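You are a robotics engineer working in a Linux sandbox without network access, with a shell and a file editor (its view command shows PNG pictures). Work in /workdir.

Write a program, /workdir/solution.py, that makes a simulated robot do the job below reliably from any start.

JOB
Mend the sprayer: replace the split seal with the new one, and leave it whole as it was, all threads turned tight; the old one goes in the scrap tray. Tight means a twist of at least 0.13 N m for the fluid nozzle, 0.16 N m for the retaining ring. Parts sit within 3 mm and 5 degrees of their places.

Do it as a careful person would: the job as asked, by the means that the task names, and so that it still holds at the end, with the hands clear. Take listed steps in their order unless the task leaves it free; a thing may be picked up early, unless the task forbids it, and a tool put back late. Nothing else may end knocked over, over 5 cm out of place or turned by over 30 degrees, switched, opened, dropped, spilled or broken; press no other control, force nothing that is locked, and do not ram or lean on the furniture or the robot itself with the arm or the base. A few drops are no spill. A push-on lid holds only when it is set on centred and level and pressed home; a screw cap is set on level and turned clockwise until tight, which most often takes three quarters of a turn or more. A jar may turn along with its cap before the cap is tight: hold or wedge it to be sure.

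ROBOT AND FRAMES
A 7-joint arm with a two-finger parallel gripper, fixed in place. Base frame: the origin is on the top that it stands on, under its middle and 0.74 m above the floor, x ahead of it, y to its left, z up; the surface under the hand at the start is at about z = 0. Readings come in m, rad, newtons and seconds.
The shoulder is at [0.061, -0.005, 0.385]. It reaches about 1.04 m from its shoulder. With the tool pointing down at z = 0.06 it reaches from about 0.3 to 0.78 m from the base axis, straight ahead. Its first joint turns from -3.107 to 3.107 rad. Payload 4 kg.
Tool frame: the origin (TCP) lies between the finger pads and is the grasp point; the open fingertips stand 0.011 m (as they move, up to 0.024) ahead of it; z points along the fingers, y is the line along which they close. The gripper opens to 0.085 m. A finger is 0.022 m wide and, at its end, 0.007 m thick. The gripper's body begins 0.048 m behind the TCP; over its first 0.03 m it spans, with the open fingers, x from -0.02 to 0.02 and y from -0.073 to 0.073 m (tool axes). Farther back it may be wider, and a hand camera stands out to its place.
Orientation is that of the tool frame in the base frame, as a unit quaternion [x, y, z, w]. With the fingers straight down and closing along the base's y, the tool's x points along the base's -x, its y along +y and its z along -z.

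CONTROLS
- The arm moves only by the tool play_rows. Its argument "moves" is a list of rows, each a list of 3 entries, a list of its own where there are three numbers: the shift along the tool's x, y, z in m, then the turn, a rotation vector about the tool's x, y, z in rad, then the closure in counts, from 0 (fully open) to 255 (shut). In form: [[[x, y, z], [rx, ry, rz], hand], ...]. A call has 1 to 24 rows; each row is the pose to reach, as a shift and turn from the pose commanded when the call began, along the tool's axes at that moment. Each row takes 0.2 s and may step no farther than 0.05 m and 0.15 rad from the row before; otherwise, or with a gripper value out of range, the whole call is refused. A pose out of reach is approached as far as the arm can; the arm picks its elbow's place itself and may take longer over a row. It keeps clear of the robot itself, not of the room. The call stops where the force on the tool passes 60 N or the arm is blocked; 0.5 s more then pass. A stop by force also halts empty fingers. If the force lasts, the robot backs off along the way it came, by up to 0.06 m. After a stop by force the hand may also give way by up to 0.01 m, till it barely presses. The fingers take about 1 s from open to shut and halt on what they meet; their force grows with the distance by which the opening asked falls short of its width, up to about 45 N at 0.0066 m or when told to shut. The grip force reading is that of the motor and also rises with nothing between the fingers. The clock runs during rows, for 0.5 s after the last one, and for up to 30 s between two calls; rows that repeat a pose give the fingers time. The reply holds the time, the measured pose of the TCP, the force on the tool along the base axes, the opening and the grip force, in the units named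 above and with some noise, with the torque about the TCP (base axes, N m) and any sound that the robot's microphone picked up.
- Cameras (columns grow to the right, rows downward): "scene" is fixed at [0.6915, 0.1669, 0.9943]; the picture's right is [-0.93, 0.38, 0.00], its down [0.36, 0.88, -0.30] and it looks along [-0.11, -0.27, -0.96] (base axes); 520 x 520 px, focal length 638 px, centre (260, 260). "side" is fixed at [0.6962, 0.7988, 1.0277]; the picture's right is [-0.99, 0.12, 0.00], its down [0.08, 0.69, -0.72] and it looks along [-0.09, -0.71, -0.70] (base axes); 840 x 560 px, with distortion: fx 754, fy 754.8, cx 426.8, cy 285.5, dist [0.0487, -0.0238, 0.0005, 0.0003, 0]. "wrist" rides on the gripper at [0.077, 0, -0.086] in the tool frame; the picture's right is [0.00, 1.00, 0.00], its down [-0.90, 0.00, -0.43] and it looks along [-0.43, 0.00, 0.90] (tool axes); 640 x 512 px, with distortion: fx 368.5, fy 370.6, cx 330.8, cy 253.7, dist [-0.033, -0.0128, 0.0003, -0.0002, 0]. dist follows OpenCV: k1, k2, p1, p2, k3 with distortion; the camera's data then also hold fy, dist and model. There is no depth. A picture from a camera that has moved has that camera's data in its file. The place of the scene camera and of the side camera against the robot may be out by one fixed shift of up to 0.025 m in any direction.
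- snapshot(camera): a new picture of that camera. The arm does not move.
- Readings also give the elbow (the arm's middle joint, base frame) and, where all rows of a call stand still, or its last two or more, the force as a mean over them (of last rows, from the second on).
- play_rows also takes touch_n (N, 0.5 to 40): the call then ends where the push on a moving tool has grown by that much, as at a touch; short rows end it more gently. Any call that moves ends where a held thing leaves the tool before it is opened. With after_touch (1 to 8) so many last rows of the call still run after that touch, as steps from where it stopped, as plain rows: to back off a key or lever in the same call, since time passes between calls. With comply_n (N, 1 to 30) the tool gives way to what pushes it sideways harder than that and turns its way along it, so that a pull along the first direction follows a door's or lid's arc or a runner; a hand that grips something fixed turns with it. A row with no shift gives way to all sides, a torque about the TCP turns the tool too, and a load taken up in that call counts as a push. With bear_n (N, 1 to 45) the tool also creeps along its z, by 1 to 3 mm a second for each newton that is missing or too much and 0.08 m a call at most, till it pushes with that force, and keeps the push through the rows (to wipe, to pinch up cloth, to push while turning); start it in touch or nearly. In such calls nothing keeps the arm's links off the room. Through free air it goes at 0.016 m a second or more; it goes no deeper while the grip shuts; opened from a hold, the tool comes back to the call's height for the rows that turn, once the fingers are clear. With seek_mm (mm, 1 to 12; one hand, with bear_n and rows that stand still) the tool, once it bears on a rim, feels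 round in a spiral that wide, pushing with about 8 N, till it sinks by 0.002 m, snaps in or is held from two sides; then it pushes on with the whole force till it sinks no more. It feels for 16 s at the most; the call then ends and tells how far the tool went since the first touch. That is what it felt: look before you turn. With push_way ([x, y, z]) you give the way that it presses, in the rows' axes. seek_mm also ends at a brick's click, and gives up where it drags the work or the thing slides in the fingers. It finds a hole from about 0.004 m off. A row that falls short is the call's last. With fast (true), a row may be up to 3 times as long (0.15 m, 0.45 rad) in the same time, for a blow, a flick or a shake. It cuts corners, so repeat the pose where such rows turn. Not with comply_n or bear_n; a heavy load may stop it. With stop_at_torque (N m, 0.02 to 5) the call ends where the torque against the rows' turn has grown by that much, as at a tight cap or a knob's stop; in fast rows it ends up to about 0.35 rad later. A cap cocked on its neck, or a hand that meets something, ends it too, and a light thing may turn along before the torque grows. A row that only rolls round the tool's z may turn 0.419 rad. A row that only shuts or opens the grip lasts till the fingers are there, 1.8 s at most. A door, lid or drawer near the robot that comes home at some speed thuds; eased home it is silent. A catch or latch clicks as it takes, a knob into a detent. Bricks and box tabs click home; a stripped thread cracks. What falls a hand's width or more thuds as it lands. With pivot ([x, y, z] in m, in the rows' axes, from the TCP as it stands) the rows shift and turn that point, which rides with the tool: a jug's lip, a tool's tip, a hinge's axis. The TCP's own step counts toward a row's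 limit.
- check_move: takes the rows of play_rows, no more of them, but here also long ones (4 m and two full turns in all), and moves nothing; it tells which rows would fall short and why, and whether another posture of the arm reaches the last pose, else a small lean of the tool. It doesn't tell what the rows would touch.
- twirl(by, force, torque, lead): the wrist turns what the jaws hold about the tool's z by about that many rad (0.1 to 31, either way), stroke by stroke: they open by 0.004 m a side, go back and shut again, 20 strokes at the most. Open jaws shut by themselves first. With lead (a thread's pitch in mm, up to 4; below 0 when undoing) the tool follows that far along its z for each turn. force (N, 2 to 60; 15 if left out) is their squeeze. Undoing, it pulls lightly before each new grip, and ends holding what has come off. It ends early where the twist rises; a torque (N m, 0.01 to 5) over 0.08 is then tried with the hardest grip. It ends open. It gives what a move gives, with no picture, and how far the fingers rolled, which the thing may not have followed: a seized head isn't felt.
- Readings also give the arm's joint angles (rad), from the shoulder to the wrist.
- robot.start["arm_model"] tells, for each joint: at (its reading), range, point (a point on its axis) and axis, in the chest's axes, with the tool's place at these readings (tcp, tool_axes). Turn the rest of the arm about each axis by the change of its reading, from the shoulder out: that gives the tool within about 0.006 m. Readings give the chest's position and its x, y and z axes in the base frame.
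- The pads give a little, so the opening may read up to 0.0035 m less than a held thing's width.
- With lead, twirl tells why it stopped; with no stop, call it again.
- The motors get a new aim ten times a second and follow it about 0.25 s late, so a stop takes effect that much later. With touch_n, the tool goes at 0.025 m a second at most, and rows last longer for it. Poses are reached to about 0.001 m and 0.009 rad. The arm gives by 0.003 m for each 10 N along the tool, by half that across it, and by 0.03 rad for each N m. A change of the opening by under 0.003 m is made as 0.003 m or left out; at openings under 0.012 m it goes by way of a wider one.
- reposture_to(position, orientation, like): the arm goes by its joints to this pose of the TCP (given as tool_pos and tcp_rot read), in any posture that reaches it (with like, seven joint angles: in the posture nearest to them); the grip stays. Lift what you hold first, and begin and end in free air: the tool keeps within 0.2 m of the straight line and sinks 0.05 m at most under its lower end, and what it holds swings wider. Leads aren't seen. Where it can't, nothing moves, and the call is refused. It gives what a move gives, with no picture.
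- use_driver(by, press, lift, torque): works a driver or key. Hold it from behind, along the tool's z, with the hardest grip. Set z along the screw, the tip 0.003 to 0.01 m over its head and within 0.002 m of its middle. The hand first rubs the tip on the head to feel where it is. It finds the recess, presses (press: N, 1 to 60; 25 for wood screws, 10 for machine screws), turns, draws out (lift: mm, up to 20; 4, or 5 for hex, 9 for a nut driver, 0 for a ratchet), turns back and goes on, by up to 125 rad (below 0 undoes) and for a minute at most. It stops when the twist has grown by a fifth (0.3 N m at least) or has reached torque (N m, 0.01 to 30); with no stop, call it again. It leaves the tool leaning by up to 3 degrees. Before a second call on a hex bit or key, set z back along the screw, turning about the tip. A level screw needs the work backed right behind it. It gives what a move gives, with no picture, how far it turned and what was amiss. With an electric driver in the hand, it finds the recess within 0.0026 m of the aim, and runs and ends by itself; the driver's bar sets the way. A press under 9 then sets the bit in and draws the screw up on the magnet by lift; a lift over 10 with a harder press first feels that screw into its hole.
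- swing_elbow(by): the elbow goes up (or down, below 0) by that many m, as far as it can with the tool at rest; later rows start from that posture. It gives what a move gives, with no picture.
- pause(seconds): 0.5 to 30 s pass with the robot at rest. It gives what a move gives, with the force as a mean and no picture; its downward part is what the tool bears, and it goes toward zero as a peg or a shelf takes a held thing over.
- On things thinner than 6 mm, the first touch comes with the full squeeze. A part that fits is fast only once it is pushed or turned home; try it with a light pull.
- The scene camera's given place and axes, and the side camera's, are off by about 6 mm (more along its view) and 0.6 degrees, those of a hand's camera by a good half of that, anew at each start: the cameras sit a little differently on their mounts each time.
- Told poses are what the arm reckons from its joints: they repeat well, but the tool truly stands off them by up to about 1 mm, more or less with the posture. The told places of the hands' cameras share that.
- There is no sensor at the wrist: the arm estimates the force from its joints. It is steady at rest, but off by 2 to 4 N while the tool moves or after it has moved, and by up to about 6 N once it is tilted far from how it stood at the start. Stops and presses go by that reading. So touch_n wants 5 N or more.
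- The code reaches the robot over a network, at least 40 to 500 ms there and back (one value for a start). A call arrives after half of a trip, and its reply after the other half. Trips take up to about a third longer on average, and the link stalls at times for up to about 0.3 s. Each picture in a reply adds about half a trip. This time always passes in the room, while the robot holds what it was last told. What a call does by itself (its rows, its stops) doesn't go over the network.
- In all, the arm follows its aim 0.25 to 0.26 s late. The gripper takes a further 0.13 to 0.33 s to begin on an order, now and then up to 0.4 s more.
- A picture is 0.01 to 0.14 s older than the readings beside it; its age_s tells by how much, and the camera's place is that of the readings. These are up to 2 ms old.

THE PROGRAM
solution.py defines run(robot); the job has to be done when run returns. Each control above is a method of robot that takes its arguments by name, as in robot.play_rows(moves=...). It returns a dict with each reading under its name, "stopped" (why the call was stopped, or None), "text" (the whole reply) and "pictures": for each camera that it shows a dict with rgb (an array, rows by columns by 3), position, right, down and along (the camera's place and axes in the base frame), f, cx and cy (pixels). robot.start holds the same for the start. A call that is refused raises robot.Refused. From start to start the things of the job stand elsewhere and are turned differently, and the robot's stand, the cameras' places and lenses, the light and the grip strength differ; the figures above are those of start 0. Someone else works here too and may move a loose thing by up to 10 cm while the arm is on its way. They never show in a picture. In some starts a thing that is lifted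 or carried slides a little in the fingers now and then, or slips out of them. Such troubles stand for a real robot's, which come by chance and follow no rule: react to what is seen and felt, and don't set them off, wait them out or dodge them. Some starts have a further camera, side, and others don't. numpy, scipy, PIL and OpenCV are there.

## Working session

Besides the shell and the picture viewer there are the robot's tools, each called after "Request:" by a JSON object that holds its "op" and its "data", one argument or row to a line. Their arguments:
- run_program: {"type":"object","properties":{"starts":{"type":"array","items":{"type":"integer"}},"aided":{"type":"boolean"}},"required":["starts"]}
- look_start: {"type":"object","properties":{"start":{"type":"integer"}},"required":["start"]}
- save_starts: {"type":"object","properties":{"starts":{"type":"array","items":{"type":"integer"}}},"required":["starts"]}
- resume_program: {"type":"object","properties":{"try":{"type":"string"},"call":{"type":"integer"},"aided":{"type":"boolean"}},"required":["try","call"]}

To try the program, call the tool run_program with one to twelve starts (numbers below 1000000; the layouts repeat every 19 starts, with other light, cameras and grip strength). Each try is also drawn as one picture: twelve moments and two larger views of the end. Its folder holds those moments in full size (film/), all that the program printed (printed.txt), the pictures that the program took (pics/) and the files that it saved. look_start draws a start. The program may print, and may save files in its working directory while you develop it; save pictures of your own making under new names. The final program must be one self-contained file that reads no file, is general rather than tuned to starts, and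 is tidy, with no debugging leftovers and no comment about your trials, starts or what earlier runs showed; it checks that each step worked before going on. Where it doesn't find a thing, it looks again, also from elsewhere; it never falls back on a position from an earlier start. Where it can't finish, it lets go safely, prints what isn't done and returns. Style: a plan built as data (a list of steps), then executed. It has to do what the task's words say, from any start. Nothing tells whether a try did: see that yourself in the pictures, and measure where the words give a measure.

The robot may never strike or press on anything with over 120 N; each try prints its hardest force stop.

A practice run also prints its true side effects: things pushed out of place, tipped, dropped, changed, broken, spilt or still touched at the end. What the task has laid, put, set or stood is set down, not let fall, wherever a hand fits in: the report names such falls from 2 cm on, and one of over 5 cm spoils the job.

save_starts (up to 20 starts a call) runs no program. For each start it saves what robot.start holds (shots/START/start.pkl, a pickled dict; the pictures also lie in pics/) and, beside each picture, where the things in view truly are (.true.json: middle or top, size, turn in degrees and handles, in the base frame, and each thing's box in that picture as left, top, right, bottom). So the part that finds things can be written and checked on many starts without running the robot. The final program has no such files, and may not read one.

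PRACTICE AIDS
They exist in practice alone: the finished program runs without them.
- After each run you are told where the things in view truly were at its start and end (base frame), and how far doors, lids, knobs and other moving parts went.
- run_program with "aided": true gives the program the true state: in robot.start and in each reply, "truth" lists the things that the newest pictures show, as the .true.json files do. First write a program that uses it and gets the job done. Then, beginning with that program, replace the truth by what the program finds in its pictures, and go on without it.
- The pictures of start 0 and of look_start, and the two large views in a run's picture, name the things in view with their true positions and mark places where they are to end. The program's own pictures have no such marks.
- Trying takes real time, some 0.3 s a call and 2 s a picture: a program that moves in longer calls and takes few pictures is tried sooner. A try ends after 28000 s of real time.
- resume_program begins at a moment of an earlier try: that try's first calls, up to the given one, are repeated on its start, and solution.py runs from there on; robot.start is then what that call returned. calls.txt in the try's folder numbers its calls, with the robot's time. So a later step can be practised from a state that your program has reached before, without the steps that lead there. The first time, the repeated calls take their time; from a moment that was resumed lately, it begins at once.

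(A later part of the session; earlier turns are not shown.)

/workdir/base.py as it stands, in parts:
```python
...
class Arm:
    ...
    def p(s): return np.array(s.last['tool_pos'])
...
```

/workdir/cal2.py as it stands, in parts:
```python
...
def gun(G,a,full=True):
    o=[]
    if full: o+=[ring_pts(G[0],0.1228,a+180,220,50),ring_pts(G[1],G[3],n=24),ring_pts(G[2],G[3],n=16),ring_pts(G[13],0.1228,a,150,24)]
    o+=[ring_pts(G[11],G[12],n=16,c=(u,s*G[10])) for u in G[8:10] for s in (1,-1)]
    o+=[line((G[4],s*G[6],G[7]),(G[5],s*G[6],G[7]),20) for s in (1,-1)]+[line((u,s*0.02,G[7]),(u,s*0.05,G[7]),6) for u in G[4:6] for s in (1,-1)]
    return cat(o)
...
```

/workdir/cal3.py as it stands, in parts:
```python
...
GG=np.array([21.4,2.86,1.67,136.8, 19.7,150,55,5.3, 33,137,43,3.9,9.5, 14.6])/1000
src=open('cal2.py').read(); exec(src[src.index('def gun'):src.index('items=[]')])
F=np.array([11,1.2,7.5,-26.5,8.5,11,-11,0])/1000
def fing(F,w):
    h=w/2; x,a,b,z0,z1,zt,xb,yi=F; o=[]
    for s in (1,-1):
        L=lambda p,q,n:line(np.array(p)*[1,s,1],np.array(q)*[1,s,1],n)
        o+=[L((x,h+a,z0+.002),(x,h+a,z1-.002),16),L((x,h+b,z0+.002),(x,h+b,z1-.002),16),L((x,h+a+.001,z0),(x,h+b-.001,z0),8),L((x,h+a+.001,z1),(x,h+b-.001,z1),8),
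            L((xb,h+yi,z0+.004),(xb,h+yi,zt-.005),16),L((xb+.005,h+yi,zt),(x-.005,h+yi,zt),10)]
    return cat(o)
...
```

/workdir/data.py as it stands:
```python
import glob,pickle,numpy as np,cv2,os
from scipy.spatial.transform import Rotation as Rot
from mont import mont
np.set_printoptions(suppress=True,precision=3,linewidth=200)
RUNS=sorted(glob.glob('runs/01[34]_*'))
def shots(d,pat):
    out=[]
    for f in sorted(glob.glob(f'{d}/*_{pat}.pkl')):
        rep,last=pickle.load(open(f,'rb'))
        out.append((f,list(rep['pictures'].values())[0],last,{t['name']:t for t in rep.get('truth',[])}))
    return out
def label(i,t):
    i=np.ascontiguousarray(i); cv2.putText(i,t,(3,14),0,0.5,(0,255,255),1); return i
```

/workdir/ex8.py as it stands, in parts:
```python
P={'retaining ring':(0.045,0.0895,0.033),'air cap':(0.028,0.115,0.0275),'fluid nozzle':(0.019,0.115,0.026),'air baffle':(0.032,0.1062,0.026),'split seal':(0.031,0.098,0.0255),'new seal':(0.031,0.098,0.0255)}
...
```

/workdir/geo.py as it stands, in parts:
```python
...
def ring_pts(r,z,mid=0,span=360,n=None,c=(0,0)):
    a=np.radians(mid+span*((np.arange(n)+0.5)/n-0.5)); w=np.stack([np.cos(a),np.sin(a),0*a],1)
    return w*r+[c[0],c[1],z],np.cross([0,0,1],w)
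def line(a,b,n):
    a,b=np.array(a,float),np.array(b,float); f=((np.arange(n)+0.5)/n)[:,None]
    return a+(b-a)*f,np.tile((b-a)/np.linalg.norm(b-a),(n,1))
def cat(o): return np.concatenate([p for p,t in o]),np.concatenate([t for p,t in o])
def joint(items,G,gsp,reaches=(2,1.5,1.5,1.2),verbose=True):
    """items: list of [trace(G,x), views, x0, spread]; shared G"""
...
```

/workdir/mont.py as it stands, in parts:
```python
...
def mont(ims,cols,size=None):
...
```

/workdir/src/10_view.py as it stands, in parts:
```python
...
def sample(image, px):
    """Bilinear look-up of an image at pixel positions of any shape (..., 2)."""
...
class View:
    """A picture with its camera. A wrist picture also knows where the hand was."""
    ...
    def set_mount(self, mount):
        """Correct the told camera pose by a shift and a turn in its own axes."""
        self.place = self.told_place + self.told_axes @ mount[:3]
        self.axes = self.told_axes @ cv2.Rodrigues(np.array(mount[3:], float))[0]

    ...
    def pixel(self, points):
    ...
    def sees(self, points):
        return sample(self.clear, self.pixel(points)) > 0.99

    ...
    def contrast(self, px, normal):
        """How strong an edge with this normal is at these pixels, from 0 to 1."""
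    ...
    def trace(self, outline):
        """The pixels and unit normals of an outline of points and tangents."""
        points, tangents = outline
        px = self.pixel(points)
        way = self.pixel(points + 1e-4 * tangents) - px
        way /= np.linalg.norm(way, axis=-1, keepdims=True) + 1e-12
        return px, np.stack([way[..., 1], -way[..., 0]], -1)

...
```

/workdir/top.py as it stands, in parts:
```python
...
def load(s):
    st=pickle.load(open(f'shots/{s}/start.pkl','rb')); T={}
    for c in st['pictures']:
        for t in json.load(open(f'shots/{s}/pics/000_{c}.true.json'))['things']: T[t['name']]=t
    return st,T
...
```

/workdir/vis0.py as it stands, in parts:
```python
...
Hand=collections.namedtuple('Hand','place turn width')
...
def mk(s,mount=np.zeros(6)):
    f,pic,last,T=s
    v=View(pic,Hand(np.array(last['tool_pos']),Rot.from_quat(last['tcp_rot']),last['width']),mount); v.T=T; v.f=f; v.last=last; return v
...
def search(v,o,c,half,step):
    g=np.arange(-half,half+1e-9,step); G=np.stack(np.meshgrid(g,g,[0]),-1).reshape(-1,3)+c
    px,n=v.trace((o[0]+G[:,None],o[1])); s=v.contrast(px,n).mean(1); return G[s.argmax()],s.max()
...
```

View /workdir/v/s.png

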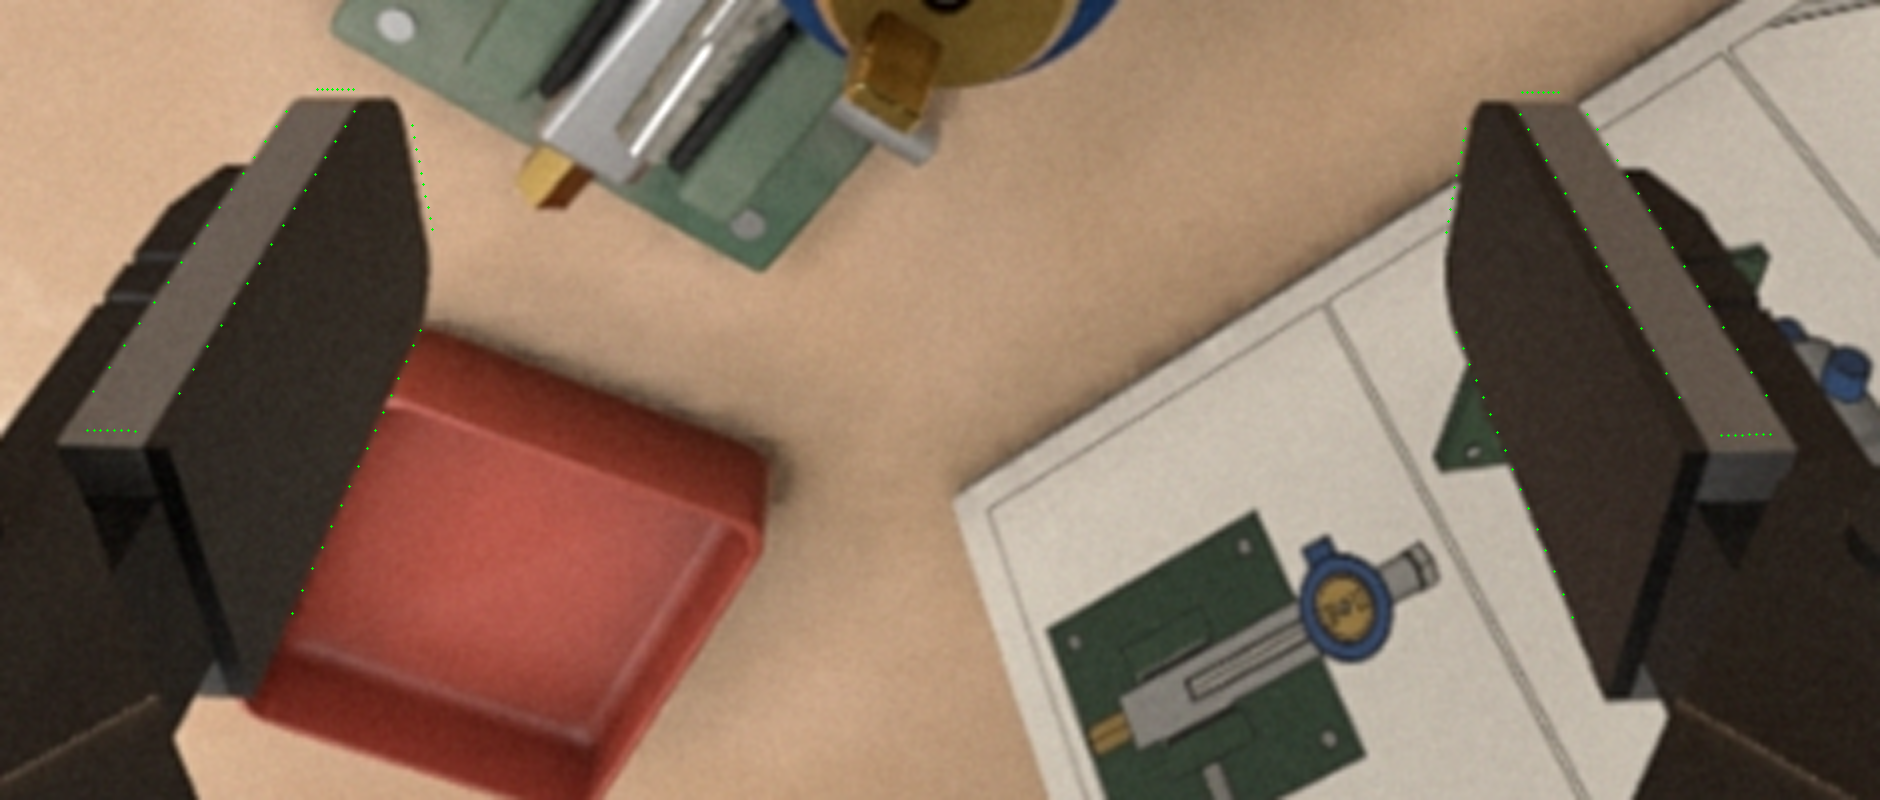

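```bash
cd /workdir; python3 - <<'E'
from vis0 import *
for d in RUNS[:18]:
    V=[mk(s) for s in shots(d,'*') if 'scene' not in s[0] and s[1]['rgb'].shape[1]==640]
    A=np.concatenate([np.c_[v.hand.turn.as_matrix(),np.eye(3)] for v in V]); b=np.concatenate([v.told_place-v.hand.place for v in V])
    A=A[:,[0,1,3,4,5]]; b=b-np.concatenate([v.hand.turn.apply([0,0,-0.086]) for v in V])
    x=np.linalg.lstsq(A,b,rcond=None)[0]; r=(b-A@x).reshape(-1,3)
    rv=np.array([(v.hand.turn.inv()*Rot.from_matrix(v.told_axes)).as_rotvec() for v in V])
    print(d[5:],len(V),x*1000,'res',r.std(0)*1000,rv.mean(0).round(4)*1000,rv.std(0)*1000)
    if d==RUNS[0]:
        for v,e in list(zip(V,r))[:14]: print('    ',v.f.split('/')[-1],v.hand.place,e*1000)
E
```

```text
013_start1 44 [76.791 -0.053 -1.105 -0.118  1.284] res [0.271 0.323 0.289] [-349.2 -349.1 1543.5] [1.39  1.273 1.135]
     01_over.pkl [ 0.442 -0.124  0.4  ] [ 0.083  0.226 -0.112]
     03_cal.pkl [ 0.441 -0.124  0.18 ] [-0.126  0.021 -0.135]
     04_cal.pkl [ 0.442 -0.124  0.18 ] [ 0.192 -0.013  0.193]
     05_cal.pkl [ 0.442 -0.124  0.18 ] [ 0.25  -0.055 -0.136]
     06_held retaining ring.pkl [ 0.442 -0.123  0.194] [ 0.243 -0.221 -0.009]
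     07_carry retaining ring.pkl [ 0.349 -0.216  0.194] [ 0.132 -0.018 -0.011]
     08_table retaining ring.pkl [ 0.351 -0.216  0.06 ] [ 0.049 -0.059 -0.222]
     09_gun air cap.pkl [ 0.442 -0.124  0.162] [-0.035  0.468 -0.036]
     10_held air cap.pkl [ 0.442 -0.124  0.194] [-0.071 -0.11  -0.303]
     11_carry air cap.pkl [ 0.414 -0.28   0.193] [-0.001 -0.278  0.396]
     12_table air cap.pkl [ 0.413 -0.28   0.061] [ 0.249  0.261 -0.383]
     13_gun fluid nozzle.pkl [ 0.442 -0.124  0.161] [ 0.034 -0.19   0.31 ]
     14_held fluid nozzle.pkl [ 0.443 -0.124  0.195] [-0.126  0.258 -0.538]
     15_carry fluid nozzle.pkl [ 0.314 -0.294  0.194] [0.19  0.324 0.392]
013_start10 44 [76.924 -0.022  0.505 -1.214  1.4  ] res [0.252 0.213 0.224] [-348.4 -347.9 1542.9] [1.169 1.308 0.931]
013_start17 44 [76.757 -0.01   0.941 -0.521  1.113] res [0.216 0.28  0.329] [-347.5 -347.9 1542.6] [1.357 1.505 1.123]
013_start4 44 [76.843  0.027  0.611  0.952  1.237] res [0.258 0.304 0.468] [-348.5 -348.2 1542.4] [1.523 1.072 1.105]
013_start6 44 [76.849  0.057 -0.74   0.726  1.269] res [0.409 0.361 0.457] [-348.3 -346.  1543.4] [1.313 1.541 1.162]
013_start9 39 [76.836 -0.071  0.289 -0.815  0.84 ] res [0.233 0.224 0.201] [-347.7 -349.6 1542.4] [1.064 1.263 0.648]
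014_start19 48 [76.857  0.138 -1.048  0.173  1.132] res [0.218 0.25  0.254] [-348.4 -350.7 1541.8] [1.073 1.025 1.217]
014_start20 44 [76.575 -0.004  0.632  0.783  1.052] res [0.265 0.335 0.282] [-349.2 -349.4 1544.6] [1.49  1.412 0.967]
014_start21 44 [76.832 -0.031  0.921 -0.29   1.042] res [0.243 0.234 0.231] [-350.2 -349.4 1542.7] [0.992 1.111 0.786]
014_start22 44 [76.806 -0.15  -0.992  0.362  1.234] res [0.236 0.298 0.309] [-347.9 -349.5 1542.6] [0.944 1.415 1.096]
014_start23 44 [76.671 -0.083 -0.812 -0.401  0.99 ] res [0.32  0.356 0.345] [-347.6 -348.4 1542.2] [1.665 1.896 1.244]
014_start25 44 [76.785 -0.037  1.047 -0.662  1.351] res [0.278 0.266 0.49 ] [-348.9 -349.2 1541.9] [1.172 1.524 1.084]
014_start28 44 [76.825  0.172  0.327 -1.001  1.324] res [0.302 0.288 0.22 ] [-348.8 -348.1 1543.2] [1.334 1.247 0.977]
014_start29 46 [76.715 -0.108  1.093  0.684  1.317] res [0.29  0.267 0.516] [-349.  -346.7 1543.1] [1.301 1.34  1.152]
014_start30 45 [76.77   0.14   1.231  0.177  1.268] res [0.234 0.231 0.215] [-349.  -349.7 1542.4] [1.127 1.094 0.742]
014_start36 9 [76.798  0.038 -0.705  0.932  1.142] res [0.18  0.377 0.313] [-349.2 -349.1 1542.8] [0.871 1.168 0.811]
014_start37 47 [76.814 -0.079  0.155  0.664  0.941] res [0.292 0.324 0.274] [-347.8 -349.4 1541.8] [1.812 1.158 0.999]
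014_start38 44 [76.814  0.08   0.343  1.296  1.341] res [0.291 0.226 0.266] [-349.  -350.3 1541.9] [1.153 1.117 1.098]
```

```bash
cd /workdir; cat >> geo.py <<'E'
NOM=Rot.from_rotvec([-0.3485,-0.3487,1.5426]).as_matrix(); NP=np.array([0.0768,0,-0.0872])
import functools
@functools.lru_cache(None)
def shift_of(d):
    V=[mk(s) for s in shots(d,'cal')+shots(d,'over')+shots(d,'gun *')]
    return np.mean([v.told_place-v.hand.place-v.hand.turn.apply(NP) for v in V],0)
def mk2(s,mount=np.zeros(6),fingers=False):
    f,pic,last,T=s; d=os.path.dirname(f)
    pic=dict(pic,position=pic['position']-shift_of(d)); A=Rot.from_matrix(np.stack([pic[k] for k in ('right','down','along')],1)).as_matrix()
    R=Rot.from_matrix(A@NOM.T)
    v=View(pic,Hand(pic['position']-R.apply(NP),R,last['width']),mount); v.T=T; v.f=f; v.last=last
    if fingers: v.clear[5:-5,5:-5]=1
    return v
E
cat > cal4.py <<'E'
from geo import *
M=pickle.load(open('M1.pkl','rb'))
print(NOM)
GG=np.array([21.4,2.86,1.67,136.8, 19.7,150,55,5.3, 33,137,43,3.9,9.5, 14.6])/1000
src=open('cal2.py').read(); exec(src[src.index('def gun'):src.index('items=[]')])
src=open('cal3.py').read(); exec(src[src.index('def fing'):src.index('items=[]')])
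F=np.array([10.9,1.8,7.2,-26.2,8.3,11.3,-11,0.3])/1000
def build(G,useF,X=None):
  items=[]
  for k,d in enumerate(RUNS):
    S=shots(d,'over')+shots(d,'cal'); V=[mk2(s) for s in S]; W=[mk2(s,fingers=True) for s in S] if useF else []
    T=V[1].T['air cap']; g=np.array(T['centre'])*[1,1,0]; y=np.radians(T['yaw'])
    A=[np.degrees(np.arctan2(*(v.place-g)[1::-1])-y) for v in V]
    def tr(G,x,V=V,g=g,y=y,A=A,W=W):
        R=Rot.from_euler('z',y+x[8]).as_matrix(); out=[]
        for v,a in zip(V,A):
            v.set_mount(x[:6]); p,t=gun(G,a); out.append(v.trace((p@R.T+g+[x[6],x[7],0],t@R.T)))
        for v in W:
            v.set_mount(x[:6]); p,t=fing(G[14:],v.hand.width); R=v.hand.turn.as_matrix(); out.append(v.trace((p@R.T+v.hand.place,t@R.T)))
        return out
    x0=M[d]-np.r_[np.zeros(6),shift_of(d)[:2],0] if X is None else X[k]
    items.append([tr,V+W,x0,np.array([.003]*3+[.006]*3+[.003]*2+[.02])])
  return items
G,X=joint(build(GG,0),GG,[.001]*14,(3,2,1.5,1.5))
G2=np.r_[G,F]; items=build(G2,1,X)
G2,X2=joint(items,G2,[.001]*22,(3,3,2,1.5,1.5,1.5))
for d,x,x2,i in zip(RUNS,X,X2,items):
    L=i[0](G2,x2); print(d[5:],x2*1000,(x2-x)*1000,[round(float(v.contrast(px,n).mean()),2) for v,(px,n) in zip(i[1],L)])
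print(np.mean(X2,0)*1000,np.std(X2,0)*1000,np.std(np.array(X)-X2,0)*1000)
pickle.dump(dict(zip(RUNS,X2)),open('M2.pkl','wb'))
E
time python3 cal4.py
```

```text
[[-0.    -0.903 -0.43 ]
 [ 1.    -0.    -0.   ]
 [ 0.    -0.43   0.903]]
G [ 21.34   2.84   1.67 136.77  19.69 149.87  54.91   5.27  32.96 136.75  42.9    3.89   9.44  14.57] mad 0.253
G [ 21.33   2.85   1.67 136.72  19.68 149.89  54.91   5.2   32.96 136.76  42.9    3.89   9.4   14.58] mad 0.247
G [ 21.32   2.86   1.66 136.71  19.68 149.92  54.92   5.16  32.97 136.79  42.9    3.89   9.36  14.59] mad 0.257
G [ 21.32   2.86   1.66 136.71  19.68 149.92  54.92   5.16  32.97 136.79  42.91   3.89   9.35  14.59] mad 0.256Traceback (most recent call last):
  File "/workdir/cal4.py", line 26, in <module>
    G2,X2=joint(items,G2,[.001]*22,(3,3,2,1.5,1.5,1.5))
          ~~~~~^^^^^^^^^^^^^^^^^^^^^^^^^^^^^^^^^^^^^^^^
  File "/workdir/geo.py", line 15, in joint
    L=tr(G0+g*gsp,x0+x*sp); f=[v.edges_near(px,n,reach) for v,(px,n) in zip(V,L)]
  File "/workdir/cal4.py", line 19, in tr
    v.set_mount(x[:6]); p,t=fing(G[14:],v.hand.width); R=v.hand.turn.as_matrix(); out.append(v.trace((p@R.T+v.hand.place,t@R.T)))
                            ^^^^
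NameError: name 'fing' is not defined

real	0m5.591s
user	0m4.686s
sys	0m1.035s
```

```bash
cd /workdir; sed -i "s/^src=open('cal3.py').read(); exec.*/src=open('cal3.py').read(); exec(src[src.index('def fing'):src.rindex('items=[]')])/" cal4.py; time python3 cal4.py
```

```text
[[-0.    -0.903 -0.43 ]
 [ 1.    -0.    -0.   ]
 [ 0.    -0.43   0.903]]
G [ 21.34   2.84   1.67 136.77  19.69 149.87  54.91   5.27  32.96 136.75  42.9    3.89   9.44  14.57] mad 0.253
G [ 21.33   2.85   1.67 136.72  19.68 149.89  54.91   5.2   32.96 136.76  42.9    3.89   9.4   14.58] mad 0.247
G [ 21.32   2.86   1.66 136.71  19.68 149.92  54.92   5.16  32.97 136.79  42.9    3.89   9.36  14.59] mad 0.257
G [ 21.32   2.86   1.66 136.71  19.68 149.92  54.92   5.16  32.97 136.79  42.91   3.89   9.35  14.59] mad 0.256
G [ 21.33   2.83   1.67 136.75  19.7  149.88  54.9    5.22  32.97 136.74  42.89   3.89   9.41  14.57  10.35   1.79   7.05 -25.68   8.58  12.08 -11.7    0.44] mad 0.219
G [ 21.34   2.83   1.67 136.78  19.71 149.9   54.9    5.26  32.97 136.75  42.89   3.89   9.45  14.57  10.35   1.79   7.02 -25.69   8.51  11.8  -11.46   0.32] mad 0.212
G [ 21.33   2.84   1.66 136.75  19.69 149.93  54.91   5.21  32.97 136.78  42.9    3.89   9.4   14.58  10.4    1.77   7.   -25.73   8.45  11.83 -11.47   0.33] mad 0.217
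G [ 21.33   2.85   1.67 136.74  19.68 149.93  54.92   5.19  32.97 136.78  42.9    3.89   9.38  14.58  10.38   1.78   7.01 -25.72   8.47  11.79 -11.44   0.32] mad 0.235
G [ 21.34   2.85   1.67 136.75  19.68 149.93  54.92   5.2   32.97 136.79  42.9    3.89   9.38  14.58  10.38   1.79   7.02 -25.73   8.46  11.82 -11.47   0.33] mad 0.235
G [ 21.33   2.85   1.67 136.73  19.68 149.94  54.92   5.18  32.98 136.8   42.9    3.89   9.36  14.58  10.37   1.79   7.02 -25.71   8.49  11.81 -11.45   0.33] mad 0.235
013_start1 [ 2.714 -0.41  -5.577 -3.166  5.343 -3.835 -1.14   0.549  0.034] [-0.359  0.114  0.285  0.549  2.057 -4.369 -0.005 -0.005  4.676] [0.79, 0.79, 0.72, 0.71, 0.85, 0.85, 0.86, 0.86]
013_start10 [ 0.451  0.042  0.459  1.242  0.322  9.031  1.14  -0.036 -0.515] [ 0.634  0.248 -0.082  0.824 -3.497  7.921 -0.005 -0.032 -8.543] [0.76, 0.79, 0.7, 0.72, 0.69, 0.73, 0.74, 0.74]
013_start17 [ 0.607 -4.077 -1.132 -3.112  3.341  0.063  0.173  0.18   1.519] [-0.088  0.236  0.295  0.912  0.542 -0.865 -0.004 -0.01   0.969] [0.75, 0.8, 0.69, 0.71, 0.86, 0.87, 0.85, 0.87]
013_start4 [-2.221 -2.632  4.81  -1.551 -0.26   0.48   0.858  0.171  0.23 ] [ 0.056 -0.117  0.339 -0.351 -0.051 -0.741  0.031 -0.008  1.029] [0.75, 0.71, 0.71, 0.7, 0.85, 0.86, 0.84, 0.84]
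013_start6 [ 1.925 -2.397 -6.935 -6.037  2.357 -4.789  0.503 -0.356 -1.438] [-0.292 -0.192 -0.175 -0.725  1.547 -2.971  0.018 -0.001  3.479] [0.79, 0.71, 0.76, 0.72, 0.85, 0.86, 0.86, 0.85]
013_start9 [-1.467 -1.468  2.904  2.219  3.193 -0.18   0.723 -0.348  2.055] [-0.124 -0.429 -0.141 -1.653  0.662 -1.051  0.023 -0.004  1.101] [0.79, 0.81, 0.73, 0.73, 0.85, 0.87, 0.87, 0.87]
014_start19 [ 1.664  0.113  2.276 -0.517  3.785 -4.502 -0.588  0.411  2.578] [-0.137 -0.118 -0.15  -0.468  0.984 -2.944  0.011 -0.01   3.111] [0.75, 0.71, 0.75, 0.7, 0.85, 0.86, 0.84, 0.83]
014_start20 [ 0.462  3.226  5.153  6.021  2.897  2.197  0.001  0.398 -0.72 ] [-0.112  0.008 -0.006  0.014 -0.226  2.577 -0.025  0.038 -2.608] [0.76, 0.79, 0.71, 0.7, 0.84, 0.85, 0.86, 0.85]
014_start21 [ 2.722  2.68   8.475 -7.116 -4.366  3.26   0.404  0.041  0.194] [ 0.529 -0.138 -0.432 -0.786 -3.339  7.13  -0.011 -0.008 -7.827] [0.78, 0.81, 0.73, 0.72, 0.85, 0.87, 0.86, 0.86]
014_start22 [ 3.681 -2.727 -0.246  3.947  5.236  4.524  0.394  0.459 -1.173] [-0.119  0.096  0.139  0.34  -0.005  1.861 -0.009  0.047 -1.576] [0.75, 0.71, 0.75, 0.69, 0.84, 0.86, 0.85, 0.85]
014_start23 [ 3.653  1.963 -0.845  0.903  5.055  1.929  0.557  0.198  0.447] [ 0.07   0.381  0.249  1.406 -0.515  1.091 -0.031 -0.021 -1.611] [0.74, 0.72, 0.7, 0.71, 0.84, 0.85, 0.83, 0.83]
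014_start25 [ 0.375  0.316  2.863 -2.295  2.479 -3.383  0.021 -0.32   1.97 ] [-0.137  0.304  0.668  1.31   0.807 -2.24  -0.027 -0.029  2.716] [0.76, 0.69, 0.7, 0.69, 0.84, 0.84, 0.85, 0.84]
014_start28 [-4.093  0.351  9.273 -2.751 -2.515  2.235  0.485  0.419  0.852] [ 0.134  0.132 -0.074  0.422 -0.605  1.02  -0.012 -0.017 -1.234] [0.75, 0.78, 0.72, 0.73, 0.84, 0.85, 0.85, 0.86]
014_start29 [-3.222  2.324  6.888  0.603  2.898  0.466  0.52   0.618  4.198] [-0.366 -0.099 -0.103 -0.348  1.704 -2.057 -0.001  0.038  2.134] [0.75, 0.77, 0.71, 0.69, 0.79, 0.84, 0.85, 0.84]
014_start30 [ 0.74  -1.338 -1.674  0.862  0.33   0.215  0.305  0.42   0.524] [ 0.261 -0.088  0.125 -0.24  -1.068  0.98  -0.007 -0.003 -0.954] [0.8, 0.72, 0.73, 0.74, 0.87, 0.87, 0.87, 0.87]
014_start36 [ 3.431  2.235  4.487  2.484  0.616 -5.057 -0.264 -0.174  0.435] [-0.172 -0.071  0.011 -0.235  0.937 -1.588  0.017 -0.009  1.753] [0.78, 0.81, 0.66, 0.71, 0.86, 0.87, 0.85, 0.87]
014_start37 [ 1.119 -1.453  1.516  0.831  2.469  0.328  0.749  0.401 -1.572] [-0.342  0.544 -0.506  1.563  1.328 -0.536 -0.077 -0.016  0.423] [0.74, 0.66, 0.68, 0.68, 0.84, 0.85, 0.85, 0.85]
014_start38 [ 2.824  0.731 -5.188 -4.055 -0.607  0.342 -0.557  0.009  0.177] [ 0.19  -0.248 -0.346 -1.018 -1.165  2.796 -0.006  0.016 -2.9  ] [0.78, 0.74, 0.79, 0.7, 0.87, 0.87, 0.85, 0.85]
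[ 0.854 -0.14   1.528 -0.638  1.81   0.185  0.238  0.169  0.544] [2.257 2.044 4.524 3.321 2.574 3.506 0.56  0.308 1.445] [0.278 0.239 0.287 0.869 1.511 3.195 0.024 0.022 3.473]
real	0m18.150s
user	0m16.374s
sys	0m1.870s
```

```bash
cd /workdir; cat > par1.py <<'E'
from geo import *
import sys
M=pickle.load(open('M2.pkl','rb'))
PRO={'retaining ring':([(18.5,0),(22.2,0),(22.2,32),(21.3,33.3),(14.6,33.3),(14.6,30.5),(18.5,30.5)],[(22.2,0),(21.3,33.3),(14.6,33.3)]),
'air cap':([(10,0),(16.5,0),(16.5,3),(14,3),(14,19),(12,21.7),(0,21.7),(0,20),(10,12)],[(16.5,3),(14,19),(12,21.7),(2.85,21.7)]),
'fluid nozzle':([(0,0),(9.5,0),(9.5,10),(5,17),(1.67,21.7),(0,21.7)],[(9.5,0),(9.3,10),(1.67,21.7)]),
'air baffle':([(5.3,0),(16,0),(16,9),(5.3,9)],[(16,0),(16,9),(5.7,9)]),
'new seal':([(5.2,0),(15.4,0),(15.4,8),(5.2,8)],[(15.4,0),(15.4,8),(5.3,8)])}
PRO['split seal']=PRO['new seal']
def visible(prof,P,eye):
    m=np.zeros((160,120),np.uint8); cv2.fillPoly(m,[np.int32(np.array(prof)*4+[0,8])],1); m=cv2.erode(m,np.ones((3,3)))
    w=eye-P; w/=np.linalg.norm(w,axis=1,keepdims=True); Q=(P[:,None]+w[:,None]*np.arange(0.0015,0.06,0.0007)[:,None])*4000
    r=np.clip(np.hypot(Q[...,0],Q[...,1]).astype(int),0,119); z=np.clip((Q[...,2]+8).astype(int),0,159)
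    return ~m[z,r].any(1)
if __name__=='__main__':
 ims=[]
 for n in list(PRO)[:5]:
  prof,E=PRO[n]; G=np.array(E,float).ravel()/1000; NS=[max(16,int(r*5)) for r,z in E]
  def circ(G): return cat([ring_pts(r,z,n=k) for (r,z),k in zip(G.reshape(-1,2),NS)])
  items=[];info=[]
  for d in RUNS:
    groups=[[s] for s in shots(d,'table '+n)]
    for s in groups:
        if n not in s[0][3]: continue
        v=mk2(s[0],M[d][:6]); c=np.array(v.T[n]['centre'])*[1,1,0]; o=circ(G); vis=visible(prof,o[0],v.place-c)
        c,sc=search(v,(o[0][vis],o[1][vis]),c,0.003,0.0004)
        def tr(G,x,v=v,vis=vis):
            p,t=circ(G); return [v.trace((p[vis]+[x[0],x[1],0],t[vis]))]
        items.append([tr,[v],c[:2],np.array([.002,.002])]); info.append((d,v))
  G,X=joint(items,G,[.0005]*len(G),(3,2,2,1.5,1.5),verbose=False)
  e=np.array([v.hand.turn.inv().apply(np.r_[x-v.T[n]['centre'][:2],0])[:2] for x,(d,v) in zip(X,info)])*1000
  sc=[float(v.contrast(*i[0](G,x)[0]).mean()) for i,x,(d,v) in zip(items,X,info)]
  print(n,len(items),(G*1000).round(2),'err',e.mean(0),e.std(0),'score',np.percentile(sc,[0,10,50]).round(2))
  for k in (0,len(items)//2,int(np.argmin(sc))):
    v=info[k][1]; px=items[k][0](G,X[k])[0][0]; c=(px.min(0)+px.max(0))/2; z=300/np.ptp(px,axis=0).max(); m=np.array([[z,0,190-c[0]*z],[0,z,190-c[1]*z]])
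    im=cv2.warpAffine(v.rgb[...,::-1].copy(),m,(380,380),flags=cv2.INTER_CUBIC)
    for p in px@m[:,:2].T+m[:,2]: cv2.circle(im,tuple(np.round(p).astype(int)),1,(0,255,0),-1)
    ims.append(im)
 cv2.imwrite('v/s.png',mont([ims[3*j+i] for i in range(3) for j in range(5)],5))
E
time python3 par1.py
```

```text
retaining ring 34 [21.22 -0.53 20.98 33.4  14.31 33.4 ] err [ 0.764 -0.112] [0.65  0.466] score [0.72 0.74 0.75]
air cap 34 [16.51  1.59 13.83 19.07 11.88 22.41  2.77 22.38] err [ 0.256 -0.159] [0.528 0.442] score [0.61 0.64 0.67]
fluid nozzle 34 [ 9.41 -0.    9.68 10.51  1.5  21.27] err [-0.39  -0.292] [0.626 0.574] score [0.48 0.52 0.58]
air baffle 35 [15.61  0.66 15.86  8.75  5.25  8.25] err [ 0.286 -0.29 ] [0.705 0.814] score [0.74 0.76 0.78]
new seal 17 [15.24  0.4  15.44  7.99  5.09  7.48] err [ 0.255 -0.253] [0.538 0.431] score [0.73 0.75 0.76]
real	0m5.005s
user	0m4.747s
sys	0m0.415s
```

View /workdir/v/s.png

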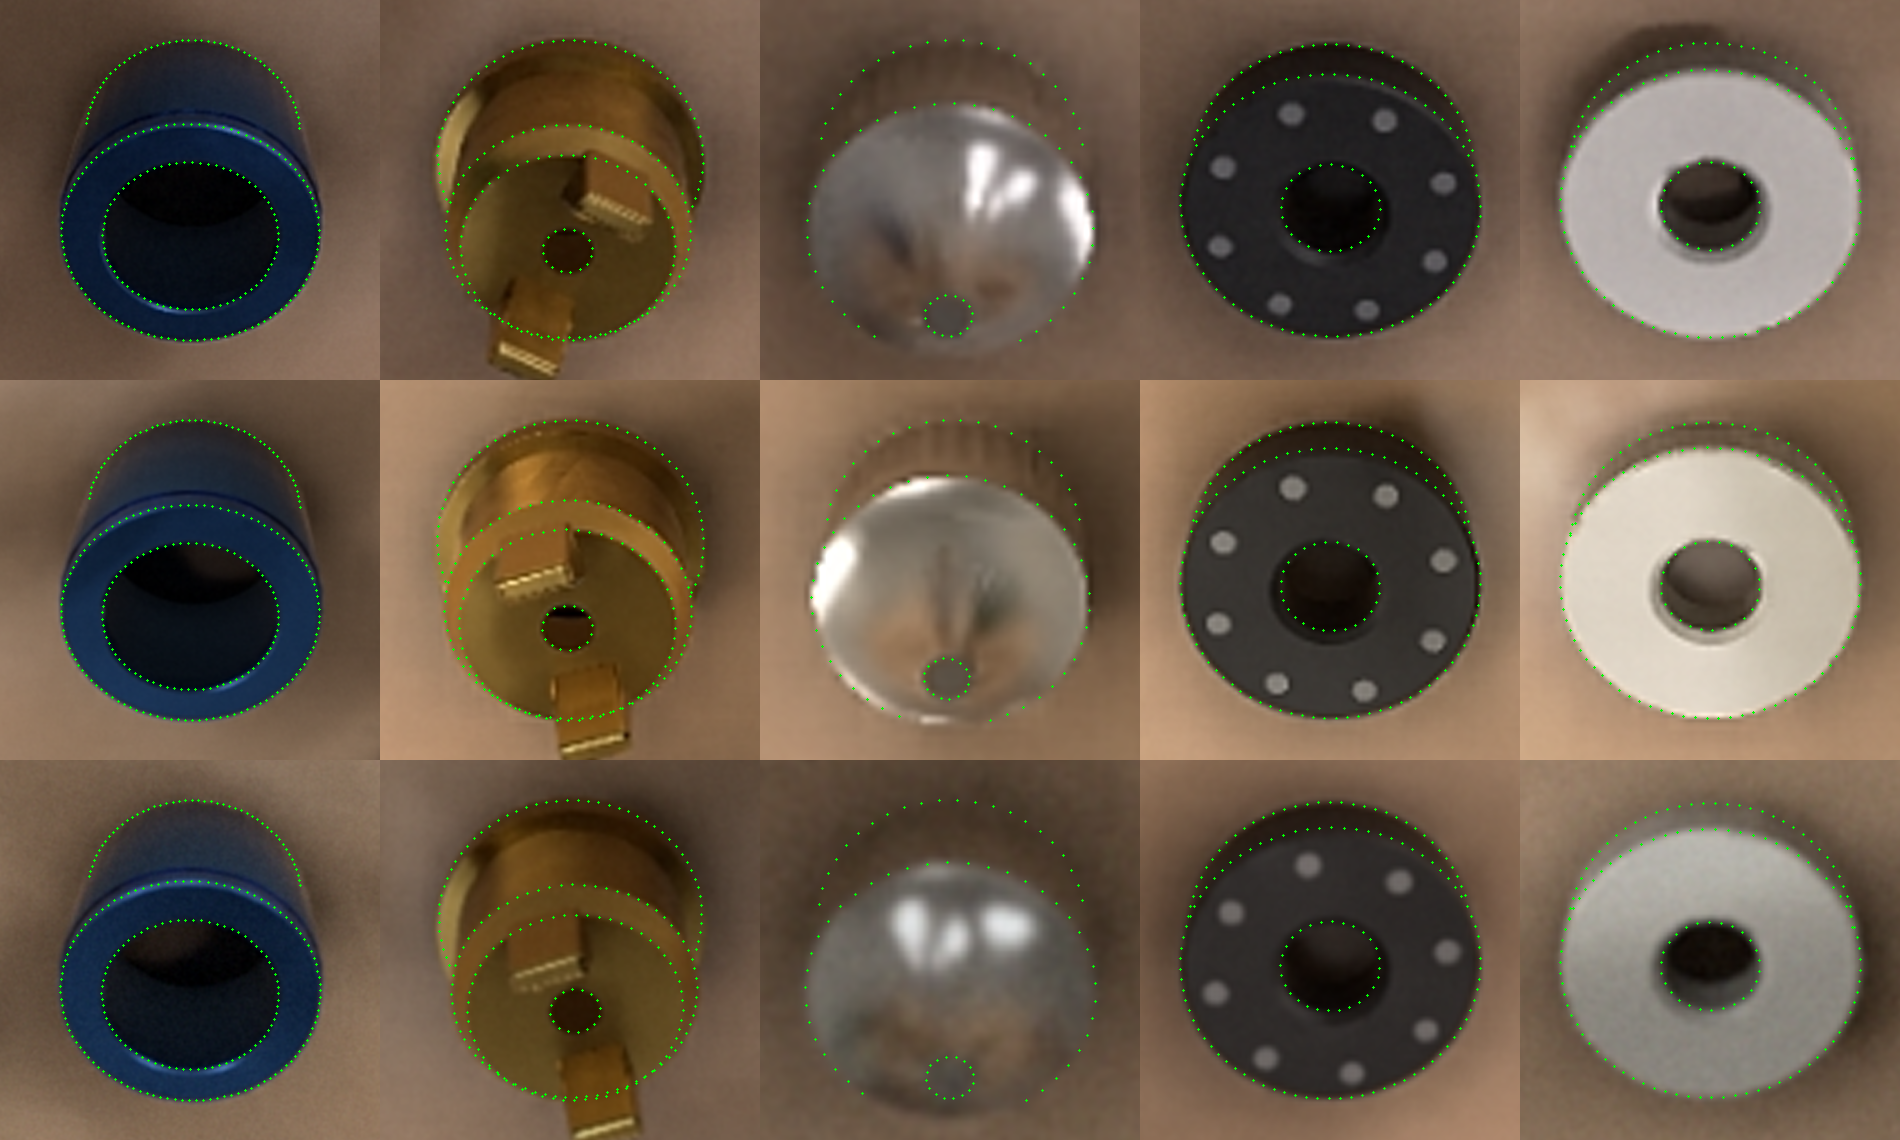

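```bash
cd /workdir; cat > col1.py <<'E'
from geo import *
M=pickle.load(open('M2.pkl','rb'))
FACE={'retaining ring':(18,33.3),'air cap':(6,22.4),'fluid nozzle':(5,16),'air baffle':(9,8.8),'new seal':(10,8),'split seal':(10,8)}
S=collections.defaultdict(list)
def feat(c):
    l=np.log(c+12); return np.array([l.mean(),l[2]-l[0],l[1]-(l[0]+l[2])/2])
for d in RUNS:
    for s in shots(d,'find *')+shots(d,'table *')+shots(d,'over')+shots(d,'gun *')+shots(d,'cal')+shots(d,'tray'):
        v=mk2(s,M[d][:6]); tab=np.median(v.rgb[v.clear>0][::7],0)
        S['tab'].append(feat(tab))
        for n,(r,z) in FACE.items():
            if n in v.T and v.T[n]['foot_top_z'][0]<0.002 and v.T[n]['tilt']<3:
                c=np.array(v.T[n]['centre'])*[1,1,0]; P=ring_pts(r/1000,z/1000,n=24)[0]+c; Q=ring_pts(0.04,0,n=36)[0]+c
                if v.sees(P).all() and v.sees(Q).mean()>0.7:
                    a=np.median(sample(v.rgb,v.pixel(P)),0); b=np.median(sample(v.rgb,v.pixel(Q[v.sees(Q)])),0)
                    S[n].append(feat(a)-feat(b)); S[n+' abs'].append(feat(a))
                    if n=='new seal': S['around'].append(feat(b)-feat(tab))
        if 'gun scrap' in v.T:
            P=ring_pts(0.03,0,n=24)[0]+v.T['gun scrap']['top']
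            if v.sees(P).all(): S['tray'].append(feat(np.median(sample(v.rgb,v.pixel(P)),0))-feat(tab))
        if 'cal' in s[0] or 'over' in s[0]:
            T=v.T['air cap']; R=Rot.from_euler('z',T['yaw'],degrees=True); g=np.array(T['centre'])*[1,1,0]
            P=R.apply([[u,w,0.006] for u in np.arange(.045,.125,.01) for w in (-.048,.048)])+g
            S['plate'].append(feat(np.median(sample(v.rgb,v.pixel(P)),0))-feat(tab))
            S['ringtop'].append(feat(np.median(sample(v.rgb,v.pixel(ring_pts(.018,.123,n=24)[0]+g)),0))-feat(tab))
for k,a in S.items():
    a=np.array(a); print('%-20s'%k,len(a),*[np.percentile(a[:,i],[0,3,50,97,100]).round(2) for i in range(3)])
E
python3 col1.py
cat > horn.py <<'E'
from geo import *
M=pickle.load(open('M2.pkl','rb'))
G=np.array([6.5,11.5,10.5,13,3.6,3.4,22.2,31])/1000
EDG=[(i,i^b) for i in range(8) for b in (1,2,4) if not i&b]
def corners(G,s):
    return np.array([[s*(G[2+(i&1)] if i&4 else G[i&1]),s*(1 if i&2 else -1)*(G[5] if i&4 else G[4]),G[7] if i&4 else G[6]] for i in range(8)])
def visedges(G,eye):
    out=[]
    for s in (1,-1):
        C=corners(G,s); mid=C.mean(0)
        for i,j in EDG:
            ok=False
            for b in (1,2,4):
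                if b==i^j: continue
                f=C[[k for k in range(8) if k&b==i&b]]; n=np.cross(f[3]-f[0],f[2]-f[1]); n*=np.sign(n@(f.mean(0)-mid))
                ok|=n@(eye-f[0])>0
            if ok: out.append((s,i,j))
    return out
def horns(G,E):
    C={s:corners(G,s) for s in (1,-1)}
    return cat([line(C[s][i],C[s][j],{1:3,2:6,4:8}[i^j]) for s,i,j in E])
items=[];info=[]
for d in RUNS:
    T=shots(d,'cal')[0][3]['air cap']; g=np.array(T['centre'])*[1,1,0]+[*M[d][6:8],0.1146]; y=np.radians(T['yaw'])+M[d][8]
    V=[mk2(s,M[d][:6]) for s in shots(d,'cal')]; R=Rot.from_euler('z',y)
    E=[visedges(G,R.inv().apply(v.place-g)) for v in V]
    def tr(G,x,V=V,E=E,g=g,y=y):
        R=Rot.from_euler('z',y+x[0]).as_matrix(); out=[]
        for v,e in zip(V,E): p,t=horns(G,e); out.append(v.trace((p@R.T+g,t@R.T)))
        return out
    items.append([tr,V,np.zeros(1),np.array([0.03])])
G,X=joint(items,G,[.001]*8,(3,3,2,2,1.5,1.5))
print(np.degrees(X).ravel())
ims=[]
for k in (0,3,6):
  for v,(px,n) in zip(items[k][1],items[k][0](G,X[k])):
    c=(px.min(0)+px.max(0))/2; z=5; m=np.array([[z,0,210-c[0]*z],[0,z,210-c[1]*z]])
    im=cv2.warpAffine(v.rgb[...,::-1].copy(),m,(420,420),flags=cv2.INTER_CUBIC)
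    for p in px@m[:,:2].T+m[:,2]: cv2.circle(im,tuple(np.round(p).astype(int)),1,(0,255,0),-1)
    ims.append(im)
cv2.imwrite('v/s.png',mont(ims[:8],4))
for i in items:
    A=np.radians(np.arange(-90,90,3)); sc=np.array([[v.contrast(px,n).mean() for v,(px,n) in zip(i[1],i[0](G,[a]))] for a in A])
    print(np.degrees(A[sc.argmax(0)]),sc.max(0).round(2),sc[abs(A)>0.25].max(0).round(2),end=' | ')
E
python3 horn.py
```

```text
tab                  496 [4.68 4.8  4.98 5.4  5.44] [-0.49 -0.49 -0.38 -0.32 -0.28] [-0.03 -0.02  0.    0.03  0.04]
new seal             87 [0.12 0.18 0.34 0.4  0.44] [0.24 0.27 0.31 0.34 0.41] [-0.06 -0.01  0.01  0.02  0.02]
new seal abs         87 [4.92 5.02 5.29 5.59 5.59] [-0.22 -0.17 -0.08  0.    0.  ] [-0.01 -0.01  0.01  0.02  0.02]
around               87 [-0.35 -0.15 -0.03  0.11  0.13] [-0.06 -0.04 -0.01  0.05  0.09] [-0.02 -0.01  0.    0.01  0.05]
retaining ring       216 [-0.85 -0.77 -0.4  -0.03  0.22] [0.86 0.99 1.22 1.36 1.38] [-0.02  0.    0.03  0.09  0.11]
retaining ring abs   216 [3.67 3.92 4.53 5.23 5.3 ] [0.61 0.7  0.88 0.99 1.02] [-0.04 -0.01  0.03  0.07  0.12]
air cap              209 [-0.86 -0.8  -0.5   0.01  0.59] [-0.69 -0.64 -0.46 -0.33  0.38] [0.   0.14 0.2  0.24 0.25]
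air cap abs          209 [3.91 3.99 4.55 5.05 5.58] [-1.11 -1.06 -0.85 -0.73 -0.02] [0.   0.17 0.2  0.24 0.27]
fluid nozzle         101 [-0.42 -0.35 -0.25 -0.08 -0.05] [0.01 0.03 0.09 0.18 0.2 ] [-0.04 -0.03  0.01  0.03  0.04]
fluid nozzle abs     101 [4.49 4.55 4.72 5.1  5.24] [-0.43 -0.4  -0.28 -0.21 -0.18] [-0.03 -0.03  0.01  0.03  0.04]
air baffle           57 [-1.15 -1.11 -0.9  -0.62 -0.55] [0.26 0.28 0.33 0.36 0.41] [-0.03 -0.03 -0.01  0.01  0.02]
air baffle abs       57 [3.67 3.71 4.03 4.52 4.83] [-0.19 -0.17 -0.06  0.    0.02] [-0.05 -0.04 -0.    0.01  0.01]
tray                 50 [-0.8  -0.73 -0.43 -0.21 -0.2 ] [-0.57 -0.55 -0.37 -0.19 -0.15] [-0.29 -0.28 -0.25 -0.2  -0.19]
plate                72 [-0.7  -0.57 -0.43 -0.32 -0.28] [0.06 0.19 0.35 0.41 0.49] [0.06 0.07 0.11 0.14 0.14]
ringtop              72 [-0.99 -0.96 -0.53  0.11  0.16] [0.5  0.55 1.04 1.16 1.2 ] [-0.03 -0.03  0.06  0.13  0.15]
G [ 5.63 11.77 10.14 11.96  3.78  3.87 22.04 30.85] mad 0.723
G [ 5.53 12.03  9.55 11.75  3.73  3.91 22.08 30.88] mad 0.629
G [ 5.53 12.12  9.24 11.73  3.71  3.88 22.05 30.84] mad 0.564
G [ 5.53 12.14  9.13 11.75  3.71  3.85 22.05 30.82] mad 0.566
G [ 5.53 12.14  9.11 11.76  3.71  3.84 22.05 30.8 ] mad 0.534
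G [ 5.53 12.15  9.11 11.76  3.71  3.83 22.05 30.8 ] mad 0.536
[ 0.883  0.115 -0.593  0.435  0.272  0.425  0.474 -0.056 -0.15  -0.012 -0.068  0.191 -0.218  0.21   0.134 -0.5   -0.687  0.121]
[3. 0. 0.] [0.6  0.62 0.63] [0.4  0.41 0.42] | [ 0. -3.  0.] [0.6  0.59 0.68] [0.42 0.45 0.41] | [0. 0. 0.] [0.64 0.6  0.68] [0.44 0.41 0.47] | [0. 0. 0.] [0.55 0.51 0.54] [0.37 0.31 0.35] | [0. 0. 0.] [0.56 0.53 0.49] [0.36 0.39 0.37] | [0. 0. 3.] [0.68 0.65 0.63] [0.42 0.43 0.42] | [3. 3. 0.] [0.59 0.53 0.5 ] [0.42 0.41 0.39] | [ 0. -3.  0.] [0.57 0.67 0.69] [0.39 0.43 0.4 ] | [0. 0. 0.] [0.72 0.66 0.68] [0.45 0.43 0.46] | [0. 0. 3.] [0.58 0.49 0.52] [0.38 0.37 0.37] | [ 0. -3.  0.] [0.56 0.45 0.53] [0.41 0.33 0.38] | [ 0.  0. -3.] [0.51 0.51 0.5 ] [0.31 0.4  0.36] | [0. 0. 0.] [0.65 0.63 0.61] [0.41 0.38 0.41] | [0. 0. 0.] [0.54 0.54 0.69] [0.41 0.38 0.44] | [0. 0. 0.] [0.55 0.62 0.53] [0.36 0.41 0.42] | [0. 0. 0.] [0.68 0.61 0.67] [0.46 0.43 0.45] | [0. 0. 0.] [0.59 0.48 0.5 ] [0.35 0.33 0.36] | [0. 3. 0.] [0.65 0.55 0.46] [0.44 0.43 0.37] | 
```

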